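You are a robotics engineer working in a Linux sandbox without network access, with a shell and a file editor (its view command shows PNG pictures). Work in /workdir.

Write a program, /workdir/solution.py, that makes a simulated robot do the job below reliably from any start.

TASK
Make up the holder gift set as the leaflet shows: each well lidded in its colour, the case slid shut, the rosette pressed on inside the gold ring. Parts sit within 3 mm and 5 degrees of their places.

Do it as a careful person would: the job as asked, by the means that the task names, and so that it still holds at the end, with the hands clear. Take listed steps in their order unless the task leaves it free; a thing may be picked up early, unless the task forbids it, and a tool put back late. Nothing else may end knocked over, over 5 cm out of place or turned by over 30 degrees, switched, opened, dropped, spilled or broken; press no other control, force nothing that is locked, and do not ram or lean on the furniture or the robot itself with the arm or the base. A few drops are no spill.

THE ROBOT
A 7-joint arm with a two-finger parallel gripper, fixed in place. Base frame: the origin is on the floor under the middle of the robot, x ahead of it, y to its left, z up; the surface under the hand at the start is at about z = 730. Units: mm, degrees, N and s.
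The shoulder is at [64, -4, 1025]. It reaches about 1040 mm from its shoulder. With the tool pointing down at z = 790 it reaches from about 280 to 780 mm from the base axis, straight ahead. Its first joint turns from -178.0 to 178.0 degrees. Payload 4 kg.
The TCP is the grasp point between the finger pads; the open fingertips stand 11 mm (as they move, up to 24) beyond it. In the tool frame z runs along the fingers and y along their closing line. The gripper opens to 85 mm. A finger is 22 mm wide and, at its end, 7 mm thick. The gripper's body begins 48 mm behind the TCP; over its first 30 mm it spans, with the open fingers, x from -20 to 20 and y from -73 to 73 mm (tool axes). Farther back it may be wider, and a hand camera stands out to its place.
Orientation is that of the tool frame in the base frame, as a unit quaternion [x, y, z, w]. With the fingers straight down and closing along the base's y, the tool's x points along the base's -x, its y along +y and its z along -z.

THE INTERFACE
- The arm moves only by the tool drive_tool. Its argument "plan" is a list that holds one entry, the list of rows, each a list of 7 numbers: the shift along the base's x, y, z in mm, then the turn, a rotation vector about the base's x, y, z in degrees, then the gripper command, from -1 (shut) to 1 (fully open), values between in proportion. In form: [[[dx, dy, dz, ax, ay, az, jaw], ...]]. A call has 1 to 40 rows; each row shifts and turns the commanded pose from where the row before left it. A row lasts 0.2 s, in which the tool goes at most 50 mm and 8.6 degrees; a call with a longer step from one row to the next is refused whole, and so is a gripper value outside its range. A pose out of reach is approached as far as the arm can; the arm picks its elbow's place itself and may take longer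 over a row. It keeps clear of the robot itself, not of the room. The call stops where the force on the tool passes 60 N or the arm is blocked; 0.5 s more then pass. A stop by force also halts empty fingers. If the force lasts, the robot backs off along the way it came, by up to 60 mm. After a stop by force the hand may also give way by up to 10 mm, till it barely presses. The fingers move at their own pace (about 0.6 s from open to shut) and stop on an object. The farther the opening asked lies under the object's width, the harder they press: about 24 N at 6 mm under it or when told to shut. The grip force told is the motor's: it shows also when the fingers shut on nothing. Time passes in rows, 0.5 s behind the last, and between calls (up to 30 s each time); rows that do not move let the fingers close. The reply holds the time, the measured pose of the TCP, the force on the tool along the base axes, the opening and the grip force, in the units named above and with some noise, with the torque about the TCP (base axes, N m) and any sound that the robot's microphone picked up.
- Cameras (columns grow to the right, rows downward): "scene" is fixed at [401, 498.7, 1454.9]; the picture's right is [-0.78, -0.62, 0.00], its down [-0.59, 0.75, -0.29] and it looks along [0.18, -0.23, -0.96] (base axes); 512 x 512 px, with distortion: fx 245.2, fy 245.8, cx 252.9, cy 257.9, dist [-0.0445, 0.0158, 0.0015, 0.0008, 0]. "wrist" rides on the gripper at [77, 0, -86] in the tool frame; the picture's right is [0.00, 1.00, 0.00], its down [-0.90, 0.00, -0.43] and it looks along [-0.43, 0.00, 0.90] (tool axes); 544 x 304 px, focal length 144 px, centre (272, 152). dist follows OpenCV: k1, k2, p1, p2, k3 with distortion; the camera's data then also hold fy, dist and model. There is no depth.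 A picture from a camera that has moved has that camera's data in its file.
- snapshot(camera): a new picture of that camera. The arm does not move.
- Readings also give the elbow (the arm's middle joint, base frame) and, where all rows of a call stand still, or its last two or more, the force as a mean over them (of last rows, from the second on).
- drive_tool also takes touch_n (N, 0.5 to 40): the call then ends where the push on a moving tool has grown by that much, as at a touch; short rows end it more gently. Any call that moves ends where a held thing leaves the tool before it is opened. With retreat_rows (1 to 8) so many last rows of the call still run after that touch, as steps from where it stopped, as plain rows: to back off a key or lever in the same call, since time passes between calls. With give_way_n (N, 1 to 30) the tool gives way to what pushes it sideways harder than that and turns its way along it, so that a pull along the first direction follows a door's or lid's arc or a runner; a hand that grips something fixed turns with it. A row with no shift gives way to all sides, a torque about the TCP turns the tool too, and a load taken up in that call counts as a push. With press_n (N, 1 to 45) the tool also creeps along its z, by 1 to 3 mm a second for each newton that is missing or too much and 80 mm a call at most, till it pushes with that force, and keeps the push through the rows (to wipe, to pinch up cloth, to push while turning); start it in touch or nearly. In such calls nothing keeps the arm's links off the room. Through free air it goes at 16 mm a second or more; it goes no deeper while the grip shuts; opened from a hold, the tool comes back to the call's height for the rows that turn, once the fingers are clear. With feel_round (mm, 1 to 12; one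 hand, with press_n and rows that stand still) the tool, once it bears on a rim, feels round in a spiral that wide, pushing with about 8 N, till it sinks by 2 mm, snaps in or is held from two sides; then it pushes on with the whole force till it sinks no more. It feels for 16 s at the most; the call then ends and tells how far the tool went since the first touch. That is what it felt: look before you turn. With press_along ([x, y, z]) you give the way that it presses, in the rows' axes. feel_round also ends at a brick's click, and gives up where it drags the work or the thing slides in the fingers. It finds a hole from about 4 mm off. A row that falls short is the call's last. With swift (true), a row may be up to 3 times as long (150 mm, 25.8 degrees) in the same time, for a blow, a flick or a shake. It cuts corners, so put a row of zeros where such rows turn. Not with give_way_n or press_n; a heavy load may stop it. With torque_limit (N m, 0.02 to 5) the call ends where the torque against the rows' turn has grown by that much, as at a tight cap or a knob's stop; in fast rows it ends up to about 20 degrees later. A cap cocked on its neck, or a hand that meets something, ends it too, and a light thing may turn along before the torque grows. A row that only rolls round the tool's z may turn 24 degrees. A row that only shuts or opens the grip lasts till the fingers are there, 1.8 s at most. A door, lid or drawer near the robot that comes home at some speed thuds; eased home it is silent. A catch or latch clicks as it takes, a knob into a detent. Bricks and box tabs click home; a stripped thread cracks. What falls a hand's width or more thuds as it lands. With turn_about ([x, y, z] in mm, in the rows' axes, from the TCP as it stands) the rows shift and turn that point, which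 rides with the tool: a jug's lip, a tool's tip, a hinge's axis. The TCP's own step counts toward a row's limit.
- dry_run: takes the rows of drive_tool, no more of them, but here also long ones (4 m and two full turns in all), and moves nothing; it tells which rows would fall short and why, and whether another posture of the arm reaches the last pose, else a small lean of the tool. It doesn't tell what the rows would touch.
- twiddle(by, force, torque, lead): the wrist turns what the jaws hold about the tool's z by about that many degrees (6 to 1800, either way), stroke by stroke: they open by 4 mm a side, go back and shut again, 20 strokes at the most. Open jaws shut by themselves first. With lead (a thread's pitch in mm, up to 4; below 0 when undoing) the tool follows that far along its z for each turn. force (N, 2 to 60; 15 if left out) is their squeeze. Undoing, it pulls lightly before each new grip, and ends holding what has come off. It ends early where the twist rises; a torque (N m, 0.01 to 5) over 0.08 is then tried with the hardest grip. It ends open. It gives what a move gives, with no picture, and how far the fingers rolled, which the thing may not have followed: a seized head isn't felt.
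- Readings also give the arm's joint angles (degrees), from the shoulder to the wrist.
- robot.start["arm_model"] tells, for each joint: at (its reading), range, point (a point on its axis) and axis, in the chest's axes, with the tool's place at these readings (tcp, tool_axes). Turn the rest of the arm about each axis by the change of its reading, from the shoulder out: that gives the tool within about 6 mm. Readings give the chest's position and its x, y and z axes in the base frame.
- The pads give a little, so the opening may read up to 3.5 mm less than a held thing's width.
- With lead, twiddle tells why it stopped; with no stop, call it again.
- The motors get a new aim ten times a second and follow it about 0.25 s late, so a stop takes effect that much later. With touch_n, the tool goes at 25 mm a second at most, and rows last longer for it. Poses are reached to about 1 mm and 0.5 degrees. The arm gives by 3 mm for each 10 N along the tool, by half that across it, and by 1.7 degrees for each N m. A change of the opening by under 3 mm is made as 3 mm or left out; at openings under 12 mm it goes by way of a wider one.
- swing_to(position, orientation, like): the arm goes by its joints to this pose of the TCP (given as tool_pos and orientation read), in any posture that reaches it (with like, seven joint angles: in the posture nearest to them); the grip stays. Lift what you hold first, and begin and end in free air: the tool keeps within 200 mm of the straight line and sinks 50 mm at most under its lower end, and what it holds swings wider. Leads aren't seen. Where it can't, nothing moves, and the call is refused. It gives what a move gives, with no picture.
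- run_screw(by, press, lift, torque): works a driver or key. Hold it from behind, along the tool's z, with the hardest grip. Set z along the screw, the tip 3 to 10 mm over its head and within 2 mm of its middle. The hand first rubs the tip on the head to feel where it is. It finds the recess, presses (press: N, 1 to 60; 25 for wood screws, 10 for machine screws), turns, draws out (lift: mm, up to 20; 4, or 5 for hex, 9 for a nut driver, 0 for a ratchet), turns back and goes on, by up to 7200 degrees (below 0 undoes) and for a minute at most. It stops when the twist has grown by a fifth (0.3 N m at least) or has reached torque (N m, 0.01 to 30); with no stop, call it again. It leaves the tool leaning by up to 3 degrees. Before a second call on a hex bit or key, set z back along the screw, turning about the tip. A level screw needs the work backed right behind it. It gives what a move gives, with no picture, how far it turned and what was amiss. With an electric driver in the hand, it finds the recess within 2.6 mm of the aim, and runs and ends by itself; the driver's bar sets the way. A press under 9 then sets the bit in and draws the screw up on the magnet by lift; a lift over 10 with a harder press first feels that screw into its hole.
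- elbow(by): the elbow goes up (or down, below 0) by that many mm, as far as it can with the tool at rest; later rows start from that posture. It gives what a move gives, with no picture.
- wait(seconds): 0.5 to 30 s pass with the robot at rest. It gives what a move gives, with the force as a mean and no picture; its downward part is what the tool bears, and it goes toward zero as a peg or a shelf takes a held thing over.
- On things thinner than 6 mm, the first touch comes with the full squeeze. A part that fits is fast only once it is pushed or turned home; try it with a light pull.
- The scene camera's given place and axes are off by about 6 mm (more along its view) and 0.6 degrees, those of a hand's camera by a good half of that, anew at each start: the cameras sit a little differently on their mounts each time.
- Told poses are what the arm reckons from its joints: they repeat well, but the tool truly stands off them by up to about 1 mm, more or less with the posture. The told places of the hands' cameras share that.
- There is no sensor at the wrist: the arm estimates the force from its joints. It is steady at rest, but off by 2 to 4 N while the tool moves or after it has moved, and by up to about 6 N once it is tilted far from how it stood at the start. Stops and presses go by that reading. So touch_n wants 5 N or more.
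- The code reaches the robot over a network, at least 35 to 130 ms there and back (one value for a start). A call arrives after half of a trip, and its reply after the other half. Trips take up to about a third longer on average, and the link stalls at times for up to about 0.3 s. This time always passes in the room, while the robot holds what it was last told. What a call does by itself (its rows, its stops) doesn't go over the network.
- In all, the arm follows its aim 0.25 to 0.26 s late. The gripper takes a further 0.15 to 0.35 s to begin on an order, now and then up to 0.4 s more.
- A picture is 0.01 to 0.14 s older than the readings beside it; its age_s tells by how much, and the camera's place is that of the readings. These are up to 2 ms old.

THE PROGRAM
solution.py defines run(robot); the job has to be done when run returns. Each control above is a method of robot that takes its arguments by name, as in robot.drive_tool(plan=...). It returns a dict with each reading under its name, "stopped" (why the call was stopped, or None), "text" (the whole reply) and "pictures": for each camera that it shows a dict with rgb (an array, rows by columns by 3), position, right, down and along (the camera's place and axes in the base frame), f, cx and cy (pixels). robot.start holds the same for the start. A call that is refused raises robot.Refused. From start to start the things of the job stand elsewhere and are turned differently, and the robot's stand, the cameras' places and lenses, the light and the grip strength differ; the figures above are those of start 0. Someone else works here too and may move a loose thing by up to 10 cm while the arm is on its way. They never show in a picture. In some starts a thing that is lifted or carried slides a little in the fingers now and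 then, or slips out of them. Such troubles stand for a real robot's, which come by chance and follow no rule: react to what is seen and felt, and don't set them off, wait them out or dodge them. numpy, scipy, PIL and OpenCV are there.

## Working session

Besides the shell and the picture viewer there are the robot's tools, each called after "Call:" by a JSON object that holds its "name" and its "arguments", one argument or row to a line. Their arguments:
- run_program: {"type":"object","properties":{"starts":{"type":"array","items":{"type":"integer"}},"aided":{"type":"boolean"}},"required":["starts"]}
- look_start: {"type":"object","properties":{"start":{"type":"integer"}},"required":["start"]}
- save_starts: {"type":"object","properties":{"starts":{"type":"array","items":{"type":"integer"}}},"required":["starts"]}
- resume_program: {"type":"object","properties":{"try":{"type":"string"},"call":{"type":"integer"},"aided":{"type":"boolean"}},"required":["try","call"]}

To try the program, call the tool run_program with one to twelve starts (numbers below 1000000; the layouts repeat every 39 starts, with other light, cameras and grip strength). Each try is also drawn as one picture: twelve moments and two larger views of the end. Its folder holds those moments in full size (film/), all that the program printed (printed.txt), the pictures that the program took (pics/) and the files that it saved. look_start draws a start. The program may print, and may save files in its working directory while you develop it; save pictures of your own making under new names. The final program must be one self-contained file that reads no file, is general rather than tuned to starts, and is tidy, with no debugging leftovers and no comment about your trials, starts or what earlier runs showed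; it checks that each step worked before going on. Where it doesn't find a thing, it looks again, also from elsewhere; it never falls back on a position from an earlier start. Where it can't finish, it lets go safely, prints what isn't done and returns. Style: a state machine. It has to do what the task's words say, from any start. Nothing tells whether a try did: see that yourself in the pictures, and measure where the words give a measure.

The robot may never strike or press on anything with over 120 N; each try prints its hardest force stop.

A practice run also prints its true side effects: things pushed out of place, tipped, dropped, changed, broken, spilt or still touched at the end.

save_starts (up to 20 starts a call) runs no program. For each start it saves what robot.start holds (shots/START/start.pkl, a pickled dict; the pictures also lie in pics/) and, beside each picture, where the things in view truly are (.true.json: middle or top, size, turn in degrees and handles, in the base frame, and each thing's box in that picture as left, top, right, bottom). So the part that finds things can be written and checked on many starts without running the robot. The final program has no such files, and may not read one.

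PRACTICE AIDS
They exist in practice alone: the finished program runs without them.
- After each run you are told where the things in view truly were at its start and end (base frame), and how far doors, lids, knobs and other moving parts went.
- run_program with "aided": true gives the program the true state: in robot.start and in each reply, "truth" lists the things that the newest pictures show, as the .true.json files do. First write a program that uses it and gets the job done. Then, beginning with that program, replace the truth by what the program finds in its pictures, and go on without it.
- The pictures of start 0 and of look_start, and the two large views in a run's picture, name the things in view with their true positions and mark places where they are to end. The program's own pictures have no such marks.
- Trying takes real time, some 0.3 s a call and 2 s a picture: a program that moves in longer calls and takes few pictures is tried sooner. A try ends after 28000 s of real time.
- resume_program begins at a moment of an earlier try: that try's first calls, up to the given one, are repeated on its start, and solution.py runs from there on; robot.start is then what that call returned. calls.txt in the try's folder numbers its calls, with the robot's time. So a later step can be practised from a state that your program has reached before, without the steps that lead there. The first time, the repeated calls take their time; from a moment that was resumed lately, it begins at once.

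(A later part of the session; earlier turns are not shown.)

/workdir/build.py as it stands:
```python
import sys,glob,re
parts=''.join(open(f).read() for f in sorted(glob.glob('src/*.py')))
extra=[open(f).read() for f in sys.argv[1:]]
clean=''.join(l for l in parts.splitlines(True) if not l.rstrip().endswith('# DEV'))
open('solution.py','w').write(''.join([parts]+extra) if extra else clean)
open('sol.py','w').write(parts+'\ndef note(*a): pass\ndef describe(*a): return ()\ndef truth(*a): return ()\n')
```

View /workdir/runs/038_start0/film.png

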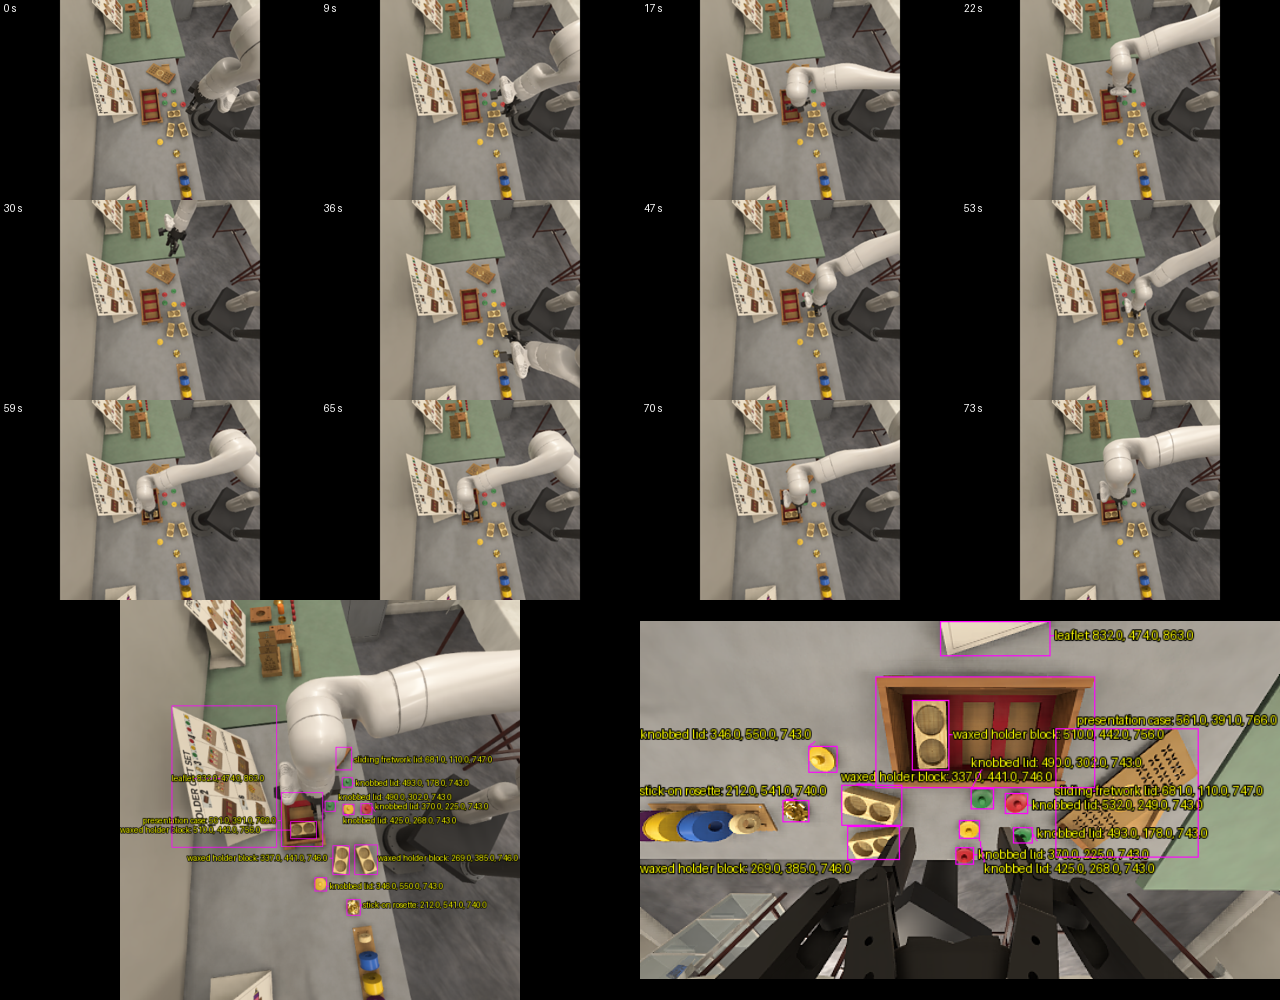

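```bash
cd /workdir && ls && wc -l src/* dev.py build.py && cat src/a_head.py src/b_geom.py src/c_arm.py
```

```text
build.py
c13.py
cols.py
dev.py
dv.py
exp1.py
exp2.py
exp3.py
exp4.py
exp5.py
exp6.py
exp7.py
fit1.pkl
fit1.py
fit2.pkl
fit2.py
geo.py
lay.py
leaf.py
lib0.py
mont.py
pics
rp.py
runs
shots
sol.py
solution.py
src
src_v1
start0
t1.py
t10.py
t2.py
t3.py
t4.py
t5.py
t6.py
t7.py
t8.py
t9.py
tr.py
view
vw.py
   34 src/a_head.py
   92 src/b_geom.py
   86 src/c_arm.py
  199 src/d_shapes.py
  192 src/e_sight.py
  172 src/f_find.py
  224 src/g_plan.py
  561 src/h_job.py
   34 dev.py
    6 build.py
 1600 total
"""Make up the holder gift set: blocks into the case, a lid on each well, cover slid shut, rosette on.

The program is a state machine (see Job).  Everything is located with the hand camera, by fitting
edge models of the parts to its pictures.  Units: mm, degrees, N.
"""
import functools
import itertools

import cv2
import numpy as np
from scipy.spatial.transform import Rotation

X, Y, Z = np.eye(3)

# Robot
SHOULDER = np.array([60.0, 0.0, 1025.0])
WRIST_TO_TCP = 309.5
REACH = 716.0                 # wrist centre from the shoulder, with the elbow still bent
INNER_RADIUS = 330.0          # paths keep this far from the first joint's axis
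MAX_ROLL = 150.0              # of the hand from the arm's heading, to stay within the last joint's range
FULL_OPENING = 85.0
TABLE = 730.0

# The set.  The case's x points to its open end; the cover's x points to its lip, from the middle of the gold ring.
CASE_SIZE = (122.0, 65.1, 73.0)           # half length, half width, height
SILL, FELT, FLOOR = 61.6, 12.0, 6.3       # heights of the open end's wall, the insert and the pockets' floor
POCKETS = (-70.1, 0.0, 70.1)
BLOCK_SIZE = (46.0, 22.5, 32.6)
WELL = 21.5                               # from the block's middle
PLUG, DISC, KNOB = 6.5, 9.5, 25.6         # heights on a knobbed lid
COVER_ENDS, PLATE = (-112.5, 121.7), 4.0
LIP = (110.1, 53.7, 15.1)                 # inner face, half length, height
ROSETTE_SIZE = (19.75, 21.0)              # middle to a side of its eight-sided foot, height


# ---------------------------------------------------------------- geometry

def wrap(angle, period=360.0):
    return (angle + period / 2) % period - period / 2


def turn(vector):
    return Rotation.from_rotvec(np.asarray(vector, float), degrees=True).as_matrix()


def turn_of(matrix):
    return Rotation.from_matrix(matrix).as_rotvec(degrees=True)


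def heading(vector):
    return float(np.degrees(np.arctan2(vector[1], vector[0])))


def bearing(point):
    """Direction of a point as seen from the shoulder."""
    return heading(point - SHOULDER)


def gap(a, b):
    """Level distance between two points."""
    return float(np.linalg.norm((a - b)[:2]))


class Pose:
    """A rigid placement: position p and axes R."""

    def __init__(self, p=(0, 0, 0), R=np.eye(3)):
        self.p = np.array(p, float)
        self.R = np.array(R, float)

    def __matmul__(self, other):
        return Pose(self(other.p), self.R @ other.R)

    def __call__(self, points):
        return np.asarray(points, float) @ self.R.T + self.p

    def inverse(self):
        return Pose(-self.p @ self.R, self.R.T)

    def shifted(self, shift):
        return Pose(self.p + shift, self.R)

    def nudged(self, step):
        """Shifted by step[:3] and turned by step[3:], both in the pose's own axes."""
        return self @ Pose(step[:3], turn(step[3:6]))

    @property
    def yaw(self):
        return heading(self.R[:, 0])

    @property
    def tilt(self):
        return float(np.degrees(np.arccos(np.clip(self.R[2, 2], -1, 1))))

    def levelled(self, z=None):
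        return flat(self.p[0], self.p[1], self.p[2] if z is None else z, self.yaw)


def flat(x, y, z, yaw=0.0):
    return Pose((x, y, z), turn(Z * yaw))


CAMERA = Pose((77.0, 0.0, -87.7), turn(Y * -25.5) @ turn(Z * 90))     # in the tool frame


def hand_axes(yaw, pitch=0.0, lean=0.0):
    """Fingers down, camera on the side `yaw`; pitch tips the fingers that way, lean tips them along the jaws."""
    return turn(Z * yaw) @ turn(Y * -pitch) @ turn(X * (180 + lean))


def stretch(hand):
    """Distance of the wrist centre from the shoulder."""
    return float(np.linalg.norm(hand(Z * -WRIST_TO_TCP) - SHOULDER))


def roll_of(hand):
    return wrap(hand.yaw - bearing(hand.p))


def within_reach(hand):
    """The pose, drawn level toward the shoulder as far as the arm's length demands."""
    arm = hand(Z * -WRIST_TO_TCP) - SHOULDER
    level = np.hypot(arm[0], arm[1])
    excess = level - np.sqrt((REACH + 4) ** 2 - arm[2] ** 2)
    return hand.shifted(-max(excess, 0) / level * arm * (1, 1, 0))


# ---------------------------------------------------------------- arm

class Arm:
    """Moves the hand; `pose` is where it last read."""

    def __init__(self, robot):
        self.robot = robot
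        self.jaw = 1.0
        self.note(robot.start)

    def note(self, reply):
        self.pose = Pose(reply["tool_pos"], Rotation.from_quat(reply["orientation"]).as_matrix())
        self.opening, self.squeeze = reply["gripper_width"], reply["grasp_force"]
        self.force = np.array(reply["wrist_force"])
        return not reply["stopped"]

    def drive(self, rows, **options):
        """Rows of shift and turn.  False if the arm was stopped."""
        return self.note(self.robot.drive_tool(plan=[[[*map(float, row), self.jaw] for row in rows]], **options))

    def follow(self, poses, **options):
        """One row to each pose.  False if the arm was stopped or fell short."""
        for first in range(0, len(poses), 40):
            batch = poses[first:first + 40]
            rows = [[*(b.p - a.p), *turn_of(b.R @ a.R.T)] for a, b in zip([self.pose] + batch, batch)]
            if not self.drive(rows, **options):
                return False
            miss = self.pose.inverse() @ batch[-1]
            if np.linalg.norm(miss.p) > 9 or np.linalg.norm(turn_of(miss.R)) > 4:
                return False
        return True

    @staticmethod
    def path(start, goal, step, spin):
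        """Poses from start to goal.  The hand rolls the way that its last joint allows, and a level load stays level."""
        yaws = [bearing(pose.p) + roll_of(pose) for pose in (start, goal)]
        first, last = (turn(Z * -pose.yaw) @ pose.R for pose in (start, goal))
        tipping = turn_of(last @ first.T)
        inner = min(INNER_RADIUS, gap(start.p, SHOULDER), gap(goal.p, SHOULDER)) if gap(start.p, goal.p) > 250 else 0

        def at(share):
            p = start.p + share * (goal.p - start.p)
            p[:2] = SHOULDER[:2] + (p - SHOULDER)[:2] * max(1, inner / gap(p, SHOULDER))
            return within_reach(Pose(p, turn(Z * np.interp(share, (0, 1), yaws)) @ turn(share * tipping) @ first))

        shares = np.linspace(0, 1, 21)
        poses = [at(share) for share in shares]
        effort = np.cumsum([0] + [max(np.linalg.norm(b.p - a.p) / step, np.linalg.norm(turn_of(b.R @ a.R.T)) / spin, 1e-6)
                                  for a, b in zip(poses, poses[1:])])
        count = int(np.ceil(effort[-1]))
        levels = np.cumsum([0.35] + [1] * count + [0.35] if count > 2 else [1] * count)
        return [at(share) for share in np.interp(levels / levels[-1] * effort[-1], effort, shares)]

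    def move(self, *goals, step=36.0, spin=7.0, **options):
        poses, start = [], self.pose
        for goal in goals:
            poses += self.path(start, goal, step, spin)
            start = goal
        return self.follow(poses, **options)

    def shift(self, vector, step=20.0, **options):
        """A straight move without any turn."""
        count = int(np.clip(np.ceil(np.linalg.norm(vector) / step), 1, 40))
        return self.drive([[*np.divide(vector, count), 0, 0, 0]] * count, **options)

    def set_jaws(self, opening):
        """The opening that the next rows ask for."""
        self.jaw = float(np.clip(2 * opening / FULL_OPENING - 1, -1, 1))

    def grip(self, opening):
        self.set_jaws(opening)
        return self.drive(np.zeros((4, 6)))

    def press(self, force, rows, **options):
        """Push straight down with a steady force."""
        return self.drive(np.zeros((rows, 6)), press_n=force, press_along=[0, 0, -1], **options)

    def unwind(self, goal):
        """Go to a pose with the elbow up and the last joint in the middle of its range."""
        posture = [bearing(goal.p), 25.0, 0.0, 85.0, 0.0, 70.0, 0.0]
        try:
            self.note(self.robot.swing_to(position=goal.p.tolist(), like=posture,
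                                          orientation=Rotation.from_matrix(goal.R).as_quat().tolist()))
        except self.robot.Refused:
            self.move(goal)
```

```bash
cd /workdir && cat src/d_shapes.py src/e_sight.py
```

```text
# ---------------------------------------------------------------- shapes

class Box:
    """A block of material, for tests of clearance and of what hides what."""

    def __init__(self, pose, half):
        self.pose, self.half = pose, np.array(half, float)

    @classmethod
    def between(cls, low, high):
        return cls(Pose(np.add(low, high) / 2), np.abs(np.subtract(high, low)) / 2)

    @classmethod
    def link(cls, start, end, thickness, width):
        """A link of the gripper between two points (y, z) of the tool frame."""
        span = np.subtract(end, start)
        pose = Pose((0, *np.add(start, end) / 2), turn(X * heading(span)))
        return cls(pose, (width / 2, np.linalg.norm(span) / 2, thickness / 2))

    def placed(self, pose):
        return type(self)(pose @ self.pose, self.half)

    def lattice(self, spacing=np.inf):
        """Points on the faces; by default the corners."""
        axes = [np.linspace(-1, 1, 2 + int(2 * half / spacing)) for half in self.half]
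        points = np.array(list(itertools.product(*axes)))
        return self.pose(points[np.abs(points).max(1) == 1] * self.half)

    def distance(self, points):
        excess = np.abs(self.pose.inverse()(points)) - self.half
        return np.linalg.norm(np.maximum(excess, 0), axis=1) + np.minimum(excess.max(1), 0)

    def hides(self, points, eye):
        local = self.pose.inverse()
        points = local(points)
        rays = local(eye) - points + 1e-9
        low, high = (0.5 - self.half - points) / rays, (self.half - 0.5 - points) / rays
        return np.maximum(np.minimum(low, high).max(1), 0) < np.minimum(np.maximum(low, high).min(1), 1)


class Drum(Box):
    """The upright cylinder inside a box."""

    def distance(self, points):
        points = self.pose.inverse()(points)
        excess = np.c_[np.hypot(points[:, 0], points[:, 1]) - self.half[0], np.abs(points[:, 2]) - self.half[2]]
        return np.linalg.norm(np.maximum(excess, 0), axis=1) + np.minimum(excess.max(1), 0)


def fingertip(opening):
    """How far the fingertips stand beyond the TCP."""
    return np.sqrt(57.0 ** 2 - (opening / 2 - 6) ** 2) - 32.7


def fingers(opening):
    tip, inner, links = fingertip(opening), opening / 2, []
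    for side in (-1, 1):
        joint = (side * (inner + 24), tip - 52)
        links += [Box.link((side * (inner + 3.75), tip), (side * (inner + 3.75), tip - 38), 7.5, 22),
                  Box.link((side * (inner + 5), tip - 38), joint, 10, 27),
                  Box.link((side * (inner + 7.7), tip - 41), (side * 12.7, -77), 12, 39),
                  Box.link(joint, (side * 60, -78), 14, 27)]
    return links


HAND_BODY = [Box.between((-20, -30, -78), (20, 30, -48)), Box.between((-38, -45, -230), (38, 45, -78)),
             Box.between((50, -21, -115), (100, 21, -75))]

# Colour weights that rise on going into a surface.
WARM, RED, GREEN, OCHRE = (1, 0, -1), (1, -1, 0), (-1, 1, 0), (0, 1, -1)
YELLOW, BRIGHT, WHITE, NOT_RED = (0.5, 0.5, -1), (0.4, 0.4, 0.2), (0, 0.3, 0.7), (-0.3, 1, -0.3)


class Outline:
    """Points along a thing's edges.  Across an edge, toward `inward`, the colour measure `tint` rises.

    An edge with `side` 1 or -1 counts only while the camera is, or is not, on its inward side.
    """

    FIELDS = ("point", "along", "inward", "tint", "side")

    def __init__(self, point, along, inward, tint, side=0):
        self.point = np.array(point, float)
        self.along, self.inward, self.tint = (np.broadcast_to(v, self.point.shape) for v in (along, inward, tint))
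        self.side = np.broadcast_to(side, len(self.point))

    @classmethod
    def line(cls, start, end, inward, tint, spacing=7.0, side=0):
        span = np.subtract(end, start)
        length = np.linalg.norm(span)
        steps = np.linspace(3, length - 3, 2 + int((length - 6) / spacing))
        return cls(start + np.outer(steps, span / length), span / length, inward, tint, side)

    @classmethod
    def ring(cls, centre, radius, sense, tint, count, side=0):
        """sense 1: the measure is higher inside."""
        outward = np.array([turn(Z * 360 * k / count)[:, 0] for k in range(count)])
        return cls(centre + radius * outward, np.cross(Z, outward), -sense * outward, tint, side)

    @classmethod
    def join(cls, pieces):
        return cls(*(np.concatenate([getattr(piece, field) for piece in pieces]) for field in cls.FIELDS))

    def placed(self, pose):
        return Outline(pose(self.point), self.along @ pose.R.T, self.inward @ pose.R.T, self.tint, self.side)


class Kind:
    """A sort of thing: its edges, its material, and the plain top face by which it is searched for."""

    def __init__(self, name, face, details, solids, period, rest=0.0):
        self.name, self.solids, self.period = name, solids, period
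        self.face = Outline.join(face)
        self.outline = Outline.join(face + details)
        self.rest = TABLE + rest          # height of its origin when it stands on the table


def case_kind():
    (a, b, top), face, details, solids = CASE_SIZE, [], [], []
    x, y = a - 9.0, b - 9.7
    for s in (-1, 1):
        face += [Outline.line((-a, s * b, top), (a, s * b, top), -s * Y, WARM),
                 Outline.line((-x, s * y, top), (a, s * y, top), s * Y, OCHRE)]
        details.append(Outline.line((a, s * b, top), (a, s * y, top), -X, WARM))
        solids.append(Box.between((-a, s * y, 0), (a, s * b, top)))
        for centre, (z, side) in itertools.product(POCKETS, ((FELT + 0.5, -1), (FLOOR + 1, 1))):
            details += [Outline.line((centre + s * 23.6, -47.3, z), (centre + s * 23.6, 47.3, z), -s * X, NOT_RED, 9, side),
                        Outline.line((centre - 23.6, s * 47.3, z), (centre + 23.6, s * 47.3, z), -s * Y, NOT_RED, 9, side)]
    for s, z, edges in ((-1, top, face), (1, SILL, details)):
        edges += [Outline.line((s * a, -y, z), (s * a, y, z), -s * X, WARM, 5),
                  Outline.line((s * x, -y, z), (s * x, y, z), s * X, OCHRE, 5)]
        solids.append(Box.between((s * x, -y, 0), (s * a, y, z)))
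    return Kind("case", face, details, solids, 360)


def block_kind():
    (a, b, top), face = BLOCK_SIZE, []
    for s in (-1, 1):
        face += [Outline.line((-a, s * b, top), (a, s * b, top), -s * Y, BRIGHT),
                 Outline.line((s * a, -b, top), (s * a, b, top), -s * X, BRIGHT),
                 Outline.ring((s * WELL, 0, top), 19.5, -1, BRIGHT, 24)]
    return Kind("block", face, [], [Box.between((-a, -b, 0), (a, b, top))], 180)


def lid_kind(name, tint):
    face = [Outline.ring((0, 0, DISC), 20.8, 1, tint, 60, side=1), Outline.ring((0, 0, PLUG), 20.8, 1, tint, 60, side=-1)]
    solids = [Drum.between((-7, -7, DISC), (7, 7, KNOB)), Drum.between((-21, -21, 0), (21, 21, DISC))]
    return Kind(name, face, [], solids, 0)


PETALS = [flat(x, y, 0, yaw) for x in (-88, -66, -44, 44, 66, 88) for y in (-33, -11, 11, 33) for yaw in (45, 135, 225, 315)]


def cover_kind():
    (front, back), b, (lip, lip_b, lip_top) = COVER_ENDS, 59.7, LIP
    face = [Outline.line((front, 5 - b, 0), (front, b - 5, 0), X, WARM, 5),
            Outline.line((lip, -lip_b, lip_top), (lip, lip_b, lip_top), X, RED),
            Outline.line((back, -lip_b, lip_top), (back, lip_b, lip_top), -X, RED)]
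    details = []
    for s in (-1, 1):
        face.append(Outline.line((front + 6, s * b, 0), (back, s * b, 0), -s * Y, WARM))
        details.append(Outline.line((lip, s * lip_b, lip_top), (back, s * lip_b, lip_top), -s * Y, RED, 3))
    petal = Outline([(6.5, -2, 0), (6.5, 2, 0)], X, [-Y, Y], WARM)
    details += [petal.placed(pose) for pose in PETALS]
    solids = [Box.between((lip, -lip_b, 0), (back, lip_b, lip_top)), Box.between((front, -b, -PLATE), (back, b, 0))]
    return Kind("cover", face, details, solids, 360, rest=16.0)


def rosette_kind():
    face = [Outline.ring((0, 0, 7), 20, 1, WARM, 32)]
    return Kind("rosette", face, [], [Drum.between((-22, -22, 0), (22, 22, ROSETTE_SIZE[1]))], 45)


def leaflet_kind():
    """A sheet on a stand; its origin is the middle of its foot, and it leans back along y."""
    face = [Outline.line((-210, 0, 0), (210, 0, 0), Y, WHITE)]
    details = [Outline.line((s * 210, 0, 0), SHEET((s * 210, 297, 0)), -s * X, WHITE) for s in (-1, 1)]
    return Kind("leaflet", face, details, [Box.between((-212, 0, -30), (212, 297, 0)).placed(SHEET)], 360)


SHEET = Pose(R=turn(X * 63))
CASE, BLOCK, COVER, ROSETTE, LEAFLET = case_kind(), block_kind(), cover_kind(), rosette_kind(), leaflet_kind()
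EDGE = Kind("table edge", [Outline.line((-130, 0, 0), (130, 0, 0), Y, BRIGHT, 4)], [], [], 360)
CASE_BULK = Box.between((-CASE_SIZE[0], -CASE_SIZE[1], 0), CASE_SIZE)
LIDS = {"red": lid_kind("red lid", RED), "yellow": lid_kind("yellow lid", YELLOW), "green": lid_kind("green lid", GREEN)}


class Thing:
    def __init__(self, kind, pose, score=1.0):
        self.kind, self.pose, self.score = kind, pose, score

    @property
    def solids(self):
        return [solid.placed(self.pose) for solid in self.kind.solids]

    def turned(self, yaw):
        return Thing(self.kind, self.pose @ flat(0, 0, 0, yaw), self.score)


# ---------------------------------------------------------------- sight

class Eye:
    """What has been learnt about the hand camera: how it sits on its mount, and the table's colour."""

    def __init__(self):
        self.mount = np.zeros(6)
        self.grey = None


class View:
    """One picture of the hand camera, in units of the table's colour."""

    def __init__(self, picture, eye, opening, margin=4):
        axes = np.array([picture["right"], picture["down"], picture["along"]], float).T
        self.told = Pose(picture["position"], Rotation.from_matrix(axes).as_matrix())
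        self.hand = self.told @ CAMERA.inverse()
        self.eye, self.f = eye, picture["f"]
        self.centre = np.array([picture["cx"], picture["cy"]]) - 0.5
        self.clear = np.zeros(picture["rgb"].shape[:2], np.uint8)
        self.clear[3:-30, 3:-3] = 1
        for link in fingers(opening) + HAND_BODY[:1]:
            self.block_out(link.placed(self.hand), margin)
        rgb = picture["rgb"].astype(np.float32)
        self.grey = self.table_colour(rgb) if eye.grey is None else eye.grey
        self.image = rgb / self.grey

    @property
    def camera(self):
        return self.told.nudged(self.eye.mount)

    def table_colour(self, rgb):
        """The commonest plain colour on the upper half of the picture."""
        pixels = rgb[:len(rgb) // 2:3, ::3].reshape(-1, 3)
        colour = np.median(pixels, axis=0)
        for spread in (0.3, 0.2, 0.12):
            near = np.abs(pixels / np.maximum(colour, 1) - 1).max(1) < spread
            colour = np.median(pixels[near], axis=0) if near.any() else colour
        return np.maximum(colour, 1)

    def pixels(self, local):
        """Where points given in the camera's frame show."""
        return self.f * local[..., :2] / np.maximum(local[..., 2:], 1.0) + self.centre

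    def project(self, points):
        return self.pixels(self.camera.inverse()(points))

    def block_out(self, solid, margin):
        corners = self.camera.inverse()(solid.lattice(10))
        corners = corners[corners[:, 2] > 15]
        if len(corners):
            hull = cv2.convexHull(self.pixels(corners).round().astype(np.int32))
            cv2.fillConvexPoly(self.clear, hull, 0)
            cv2.polylines(self.clear, [hull], True, 0, 2 * margin)

    def shows(self, pixels):
        size = np.array(self.clear.shape[::-1]) - 1
        columns, rows = np.moveaxis(np.clip(pixels.round(), 0, size).astype(int), -1, 0)
        return self.clear[rows, columns] > 0

    def sample(self, pixels):
        pixels = np.clip(pixels, -9, 9999).astype(np.float32)
        return cv2.remap(self.image, pixels[..., 0], pixels[..., 1], cv2.INTER_CUBIC, borderMode=cv2.BORDER_REPLICATE)

    def sees(self, points, blockers=()):
        seen = self.shows(self.project(points))
        for solid in blockers:
            seen &= ~solid.hides(points, self.camera.p)
        return seen

    def colours(self, points, blockers=()):
        """The colours at those of the points that are in view."""
        return self.sample(self.project(points)[None])[0][self.sees(points, blockers)]

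    def plan(self, frame, radius, cell, blockers=()):
        """The picture laid onto the plane z = 0 of a frame (rows along y), and where it holds."""
        steps = np.arange(-int(radius / cell), int(radius / cell) + 1) * cell
        points = frame(np.stack([*np.meshgrid(steps, steps), np.zeros((len(steps),) * 2)], -1))
        return self.sample(self.project(points)), self.sees(points.reshape(-1, 3), blockers).reshape(points.shape[:2]), steps

    def edges(self, outline, local, solids, reach):
        """Look for the outline's edges, within `reach` pixels of where the pose `local` (camera frame) puts them.

        Gives the points' numbers, the pixels found, the directions across, and how many points were in view.
        """
        eye = local.inverse().p
        points = local(outline.point)
        pixels = self.pixels(points)
        along, inward = (self.pixels(points + 0.2 * way @ local.R.T) - pixels for way in (outline.along, outline.inward))
        along /= np.linalg.norm(along, axis=1, keepdims=True) + 1e-9
        across = along[:, ::-1] * (-1, 1)
        width = (inward * across).sum(1)
        across *= np.sign(width)[:, None]
        seen = (points[:, 2] > 20) & self.shows(pixels) & (np.abs(width) > 0.03)
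        seen &= outline.side * ((eye - outline.point) * outline.inward).sum(1) >= 0
        for solid in solids:
            seen &= ~solid.hides(outline.point, eye)

        steps = np.arange(-reach - 1.5, reach + 1.6, 0.5)
        line = pixels[:, None] + steps[:, None] * across[:, None]
        profile = sum(self.sample(line + k * along[:, None]) for k in (-1, 0, 1)) / 3
        profile = (profile * outline.tint[:, None]).sum(2)
        slope = (profile[:, 4:] + profile[:, 3:-1] - profile[:, 1:-3] - profile[:, :-4]) / 3
        before, peak, after, steps = slope[:, :-2], slope[:, 1:-1], slope[:, 2:], steps[3:-3]
        merit = np.where((peak >= before) & (peak > after) & (peak > 0.04), peak * np.exp(-0.8 * (steps / reach) ** 2), 0)
        numbers = np.flatnonzero(seen & (merit.max(1) > 0))
        best = numbers, merit[numbers].argmax(1)
        offset = steps[best[1]] + 0.25 * (before[best] - after[best]) / (before[best] + after[best] - 2 * peak[best])
        return numbers, pixels[numbers] + offset[:, None] * across[numbers], across[numbers], int(seen.sum())


def fit_edges(views, outline, solids, place, spread, reaches):
    """Find x such that the outline, at place(x, k) in the camera frame of view k, lies on the pictures' edges.

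    `spread` tells how far each entry of x may be from zero.  Also gives the share of edge points that agree.
    """
    spread = np.array(spread, float)
    free = np.flatnonzero(spread)
    x = np.zeros(len(spread))

    def misses(x):
        return np.concatenate([((view.pixels(place(x, k)(outline.point[numbers])) - pixels) * across).sum(1)
                               for k, (view, (numbers, pixels, across, _)) in enumerate(zip(views, found))])

    for reach in reaches:
        found = [view.edges(outline, place(x, k), solids, reach) for k, view in enumerate(views)]
        miss = misses(x)
        if len(miss) < 10:
            return x, 0.0
        slopes = np.array([misses(x + 0.01 * np.eye(len(x))[k]) - miss for k in free]).T / 0.01
        prior, step = 0.5 / spread[free] ** 2, np.zeros(len(free))
        for tolerance in (0.6 * reach, 0.3 * reach, 0.2 * reach, 0.2 * reach):
            weighted = slopes.T / (1 + ((miss + slopes @ step) / tolerance) ** 2)
            step = -np.linalg.solve(weighted @ slopes + np.diag(prior), weighted @ miss + prior * x[free])
        x[free] += step
    in_view = sum(count for *_, count in found)
    return x, float((np.abs(misses(x)) < 0.8).sum() / max(in_view, 0.25 * len(outline.point)))


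def refine(thing, views, spread, reaches=(4, 3, 2, 2), blockers=(), outline=None, pivot=None):
    """The thing with its pose fitted to the views; it may shift and turn by `spread` in the pivot's axes."""
    pivot = pivot or thing.pose
    rest = pivot.inverse() @ thing.pose
    cameras = [view.camera.inverse() for view in views]
    solids = thing.kind.solids + [solid.placed(thing.pose.inverse()) for solid in blockers]
    x, score = fit_edges(views, outline or thing.kind.outline, solids,
                         lambda x, k: cameras[k] @ pivot.nudged(x) @ rest, spread, reaches)
    return Thing(thing.kind, pivot.nudged(x) @ rest, score)


def calibrate(case, views):
    """Fit the camera's mount and the case together, to views from different sides."""
    def place(x, k):
        sway = np.r_[x[12 + 3 * k:15 + 3 * k], 0, 0, 0]
        return views[k].told.nudged(x[6:12] + sway).inverse() @ case.pose.nudged(x[:6])

    spread = [15, 15, 0, 0, 0, 3] + [3.0] * 3 + [0.4] * 3 + [0.4] * 3 * len(views)
    x, score = fit_edges(views, CASE.outline, CASE.solids, place, spread, (9, 7, 5, 4, 3, 2, 2, 2))
    return Thing(CASE, case.pose.nudged(x[:6]), score), x[6:12]


def search(view, kind, centre, radius, base, cell, count, least, blockers=()):
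    """Level poses, with the origin at height `base`, at which the kind's top face shows best."""
    face = kind.face
    top = np.median(face.point[:, 2])
    frame = flat(centre[0], centre[1], base + top)
    size = int(np.linalg.norm(face.point[:, :2], axis=1).max() / cell) + 2
    image, clear, steps = view.plan(frame, radius + size * cell, cell, blockers)
    tints, groups = np.unique(face.tint, axis=0, return_inverse=True)
    slopes = []
    for tint in tints:
        measure = cv2.GaussianBlur(image @ tint.astype(np.float32), (0, 0), 0.9)
        slope = np.array(np.gradient(measure))[::-1]
        slopes.append(slope * clear / np.maximum(np.linalg.norm(slope, axis=0), 0.04))

    yaws = np.arange(0, kind.period or 1, max(4.0, 100.0 / size))
    scores = np.zeros((len(yaws), *clear.shape), np.float32)
    for score, yaw in zip(scores, yaws):
        turned = face.placed(flat(0, 0, 0, yaw))
        columns, rows = (turned.point[:, :2] / cell).round().astype(int).T + size
        for group, axis in itertools.product(range(len(tints)), range(2)):
            kernel = np.zeros((2 * size + 1,) * 2, np.float32)
            np.add.at(kernel, (rows, columns), turned.inward[:, axis] * (groups.ravel() == group) / len(rows))
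            score += cv2.filter2D(slopes[group][axis], -1, kernel, borderType=cv2.BORDER_CONSTANT)

    best = scores.max(0) * (np.hypot(*np.meshgrid(steps, steps)) <= radius)
    rows, columns = np.nonzero((best > least) & (best == cv2.dilate(best, np.ones((7, 7)))))
    order = np.argsort(-best[rows, columns])[:count]
    return [Thing(kind, flat(*frame((steps[c], steps[r], -top)), yaws[scores[:, r, c].argmax()]), best[r, c])
            for r, c in zip(rows[order], columns[order])]
```

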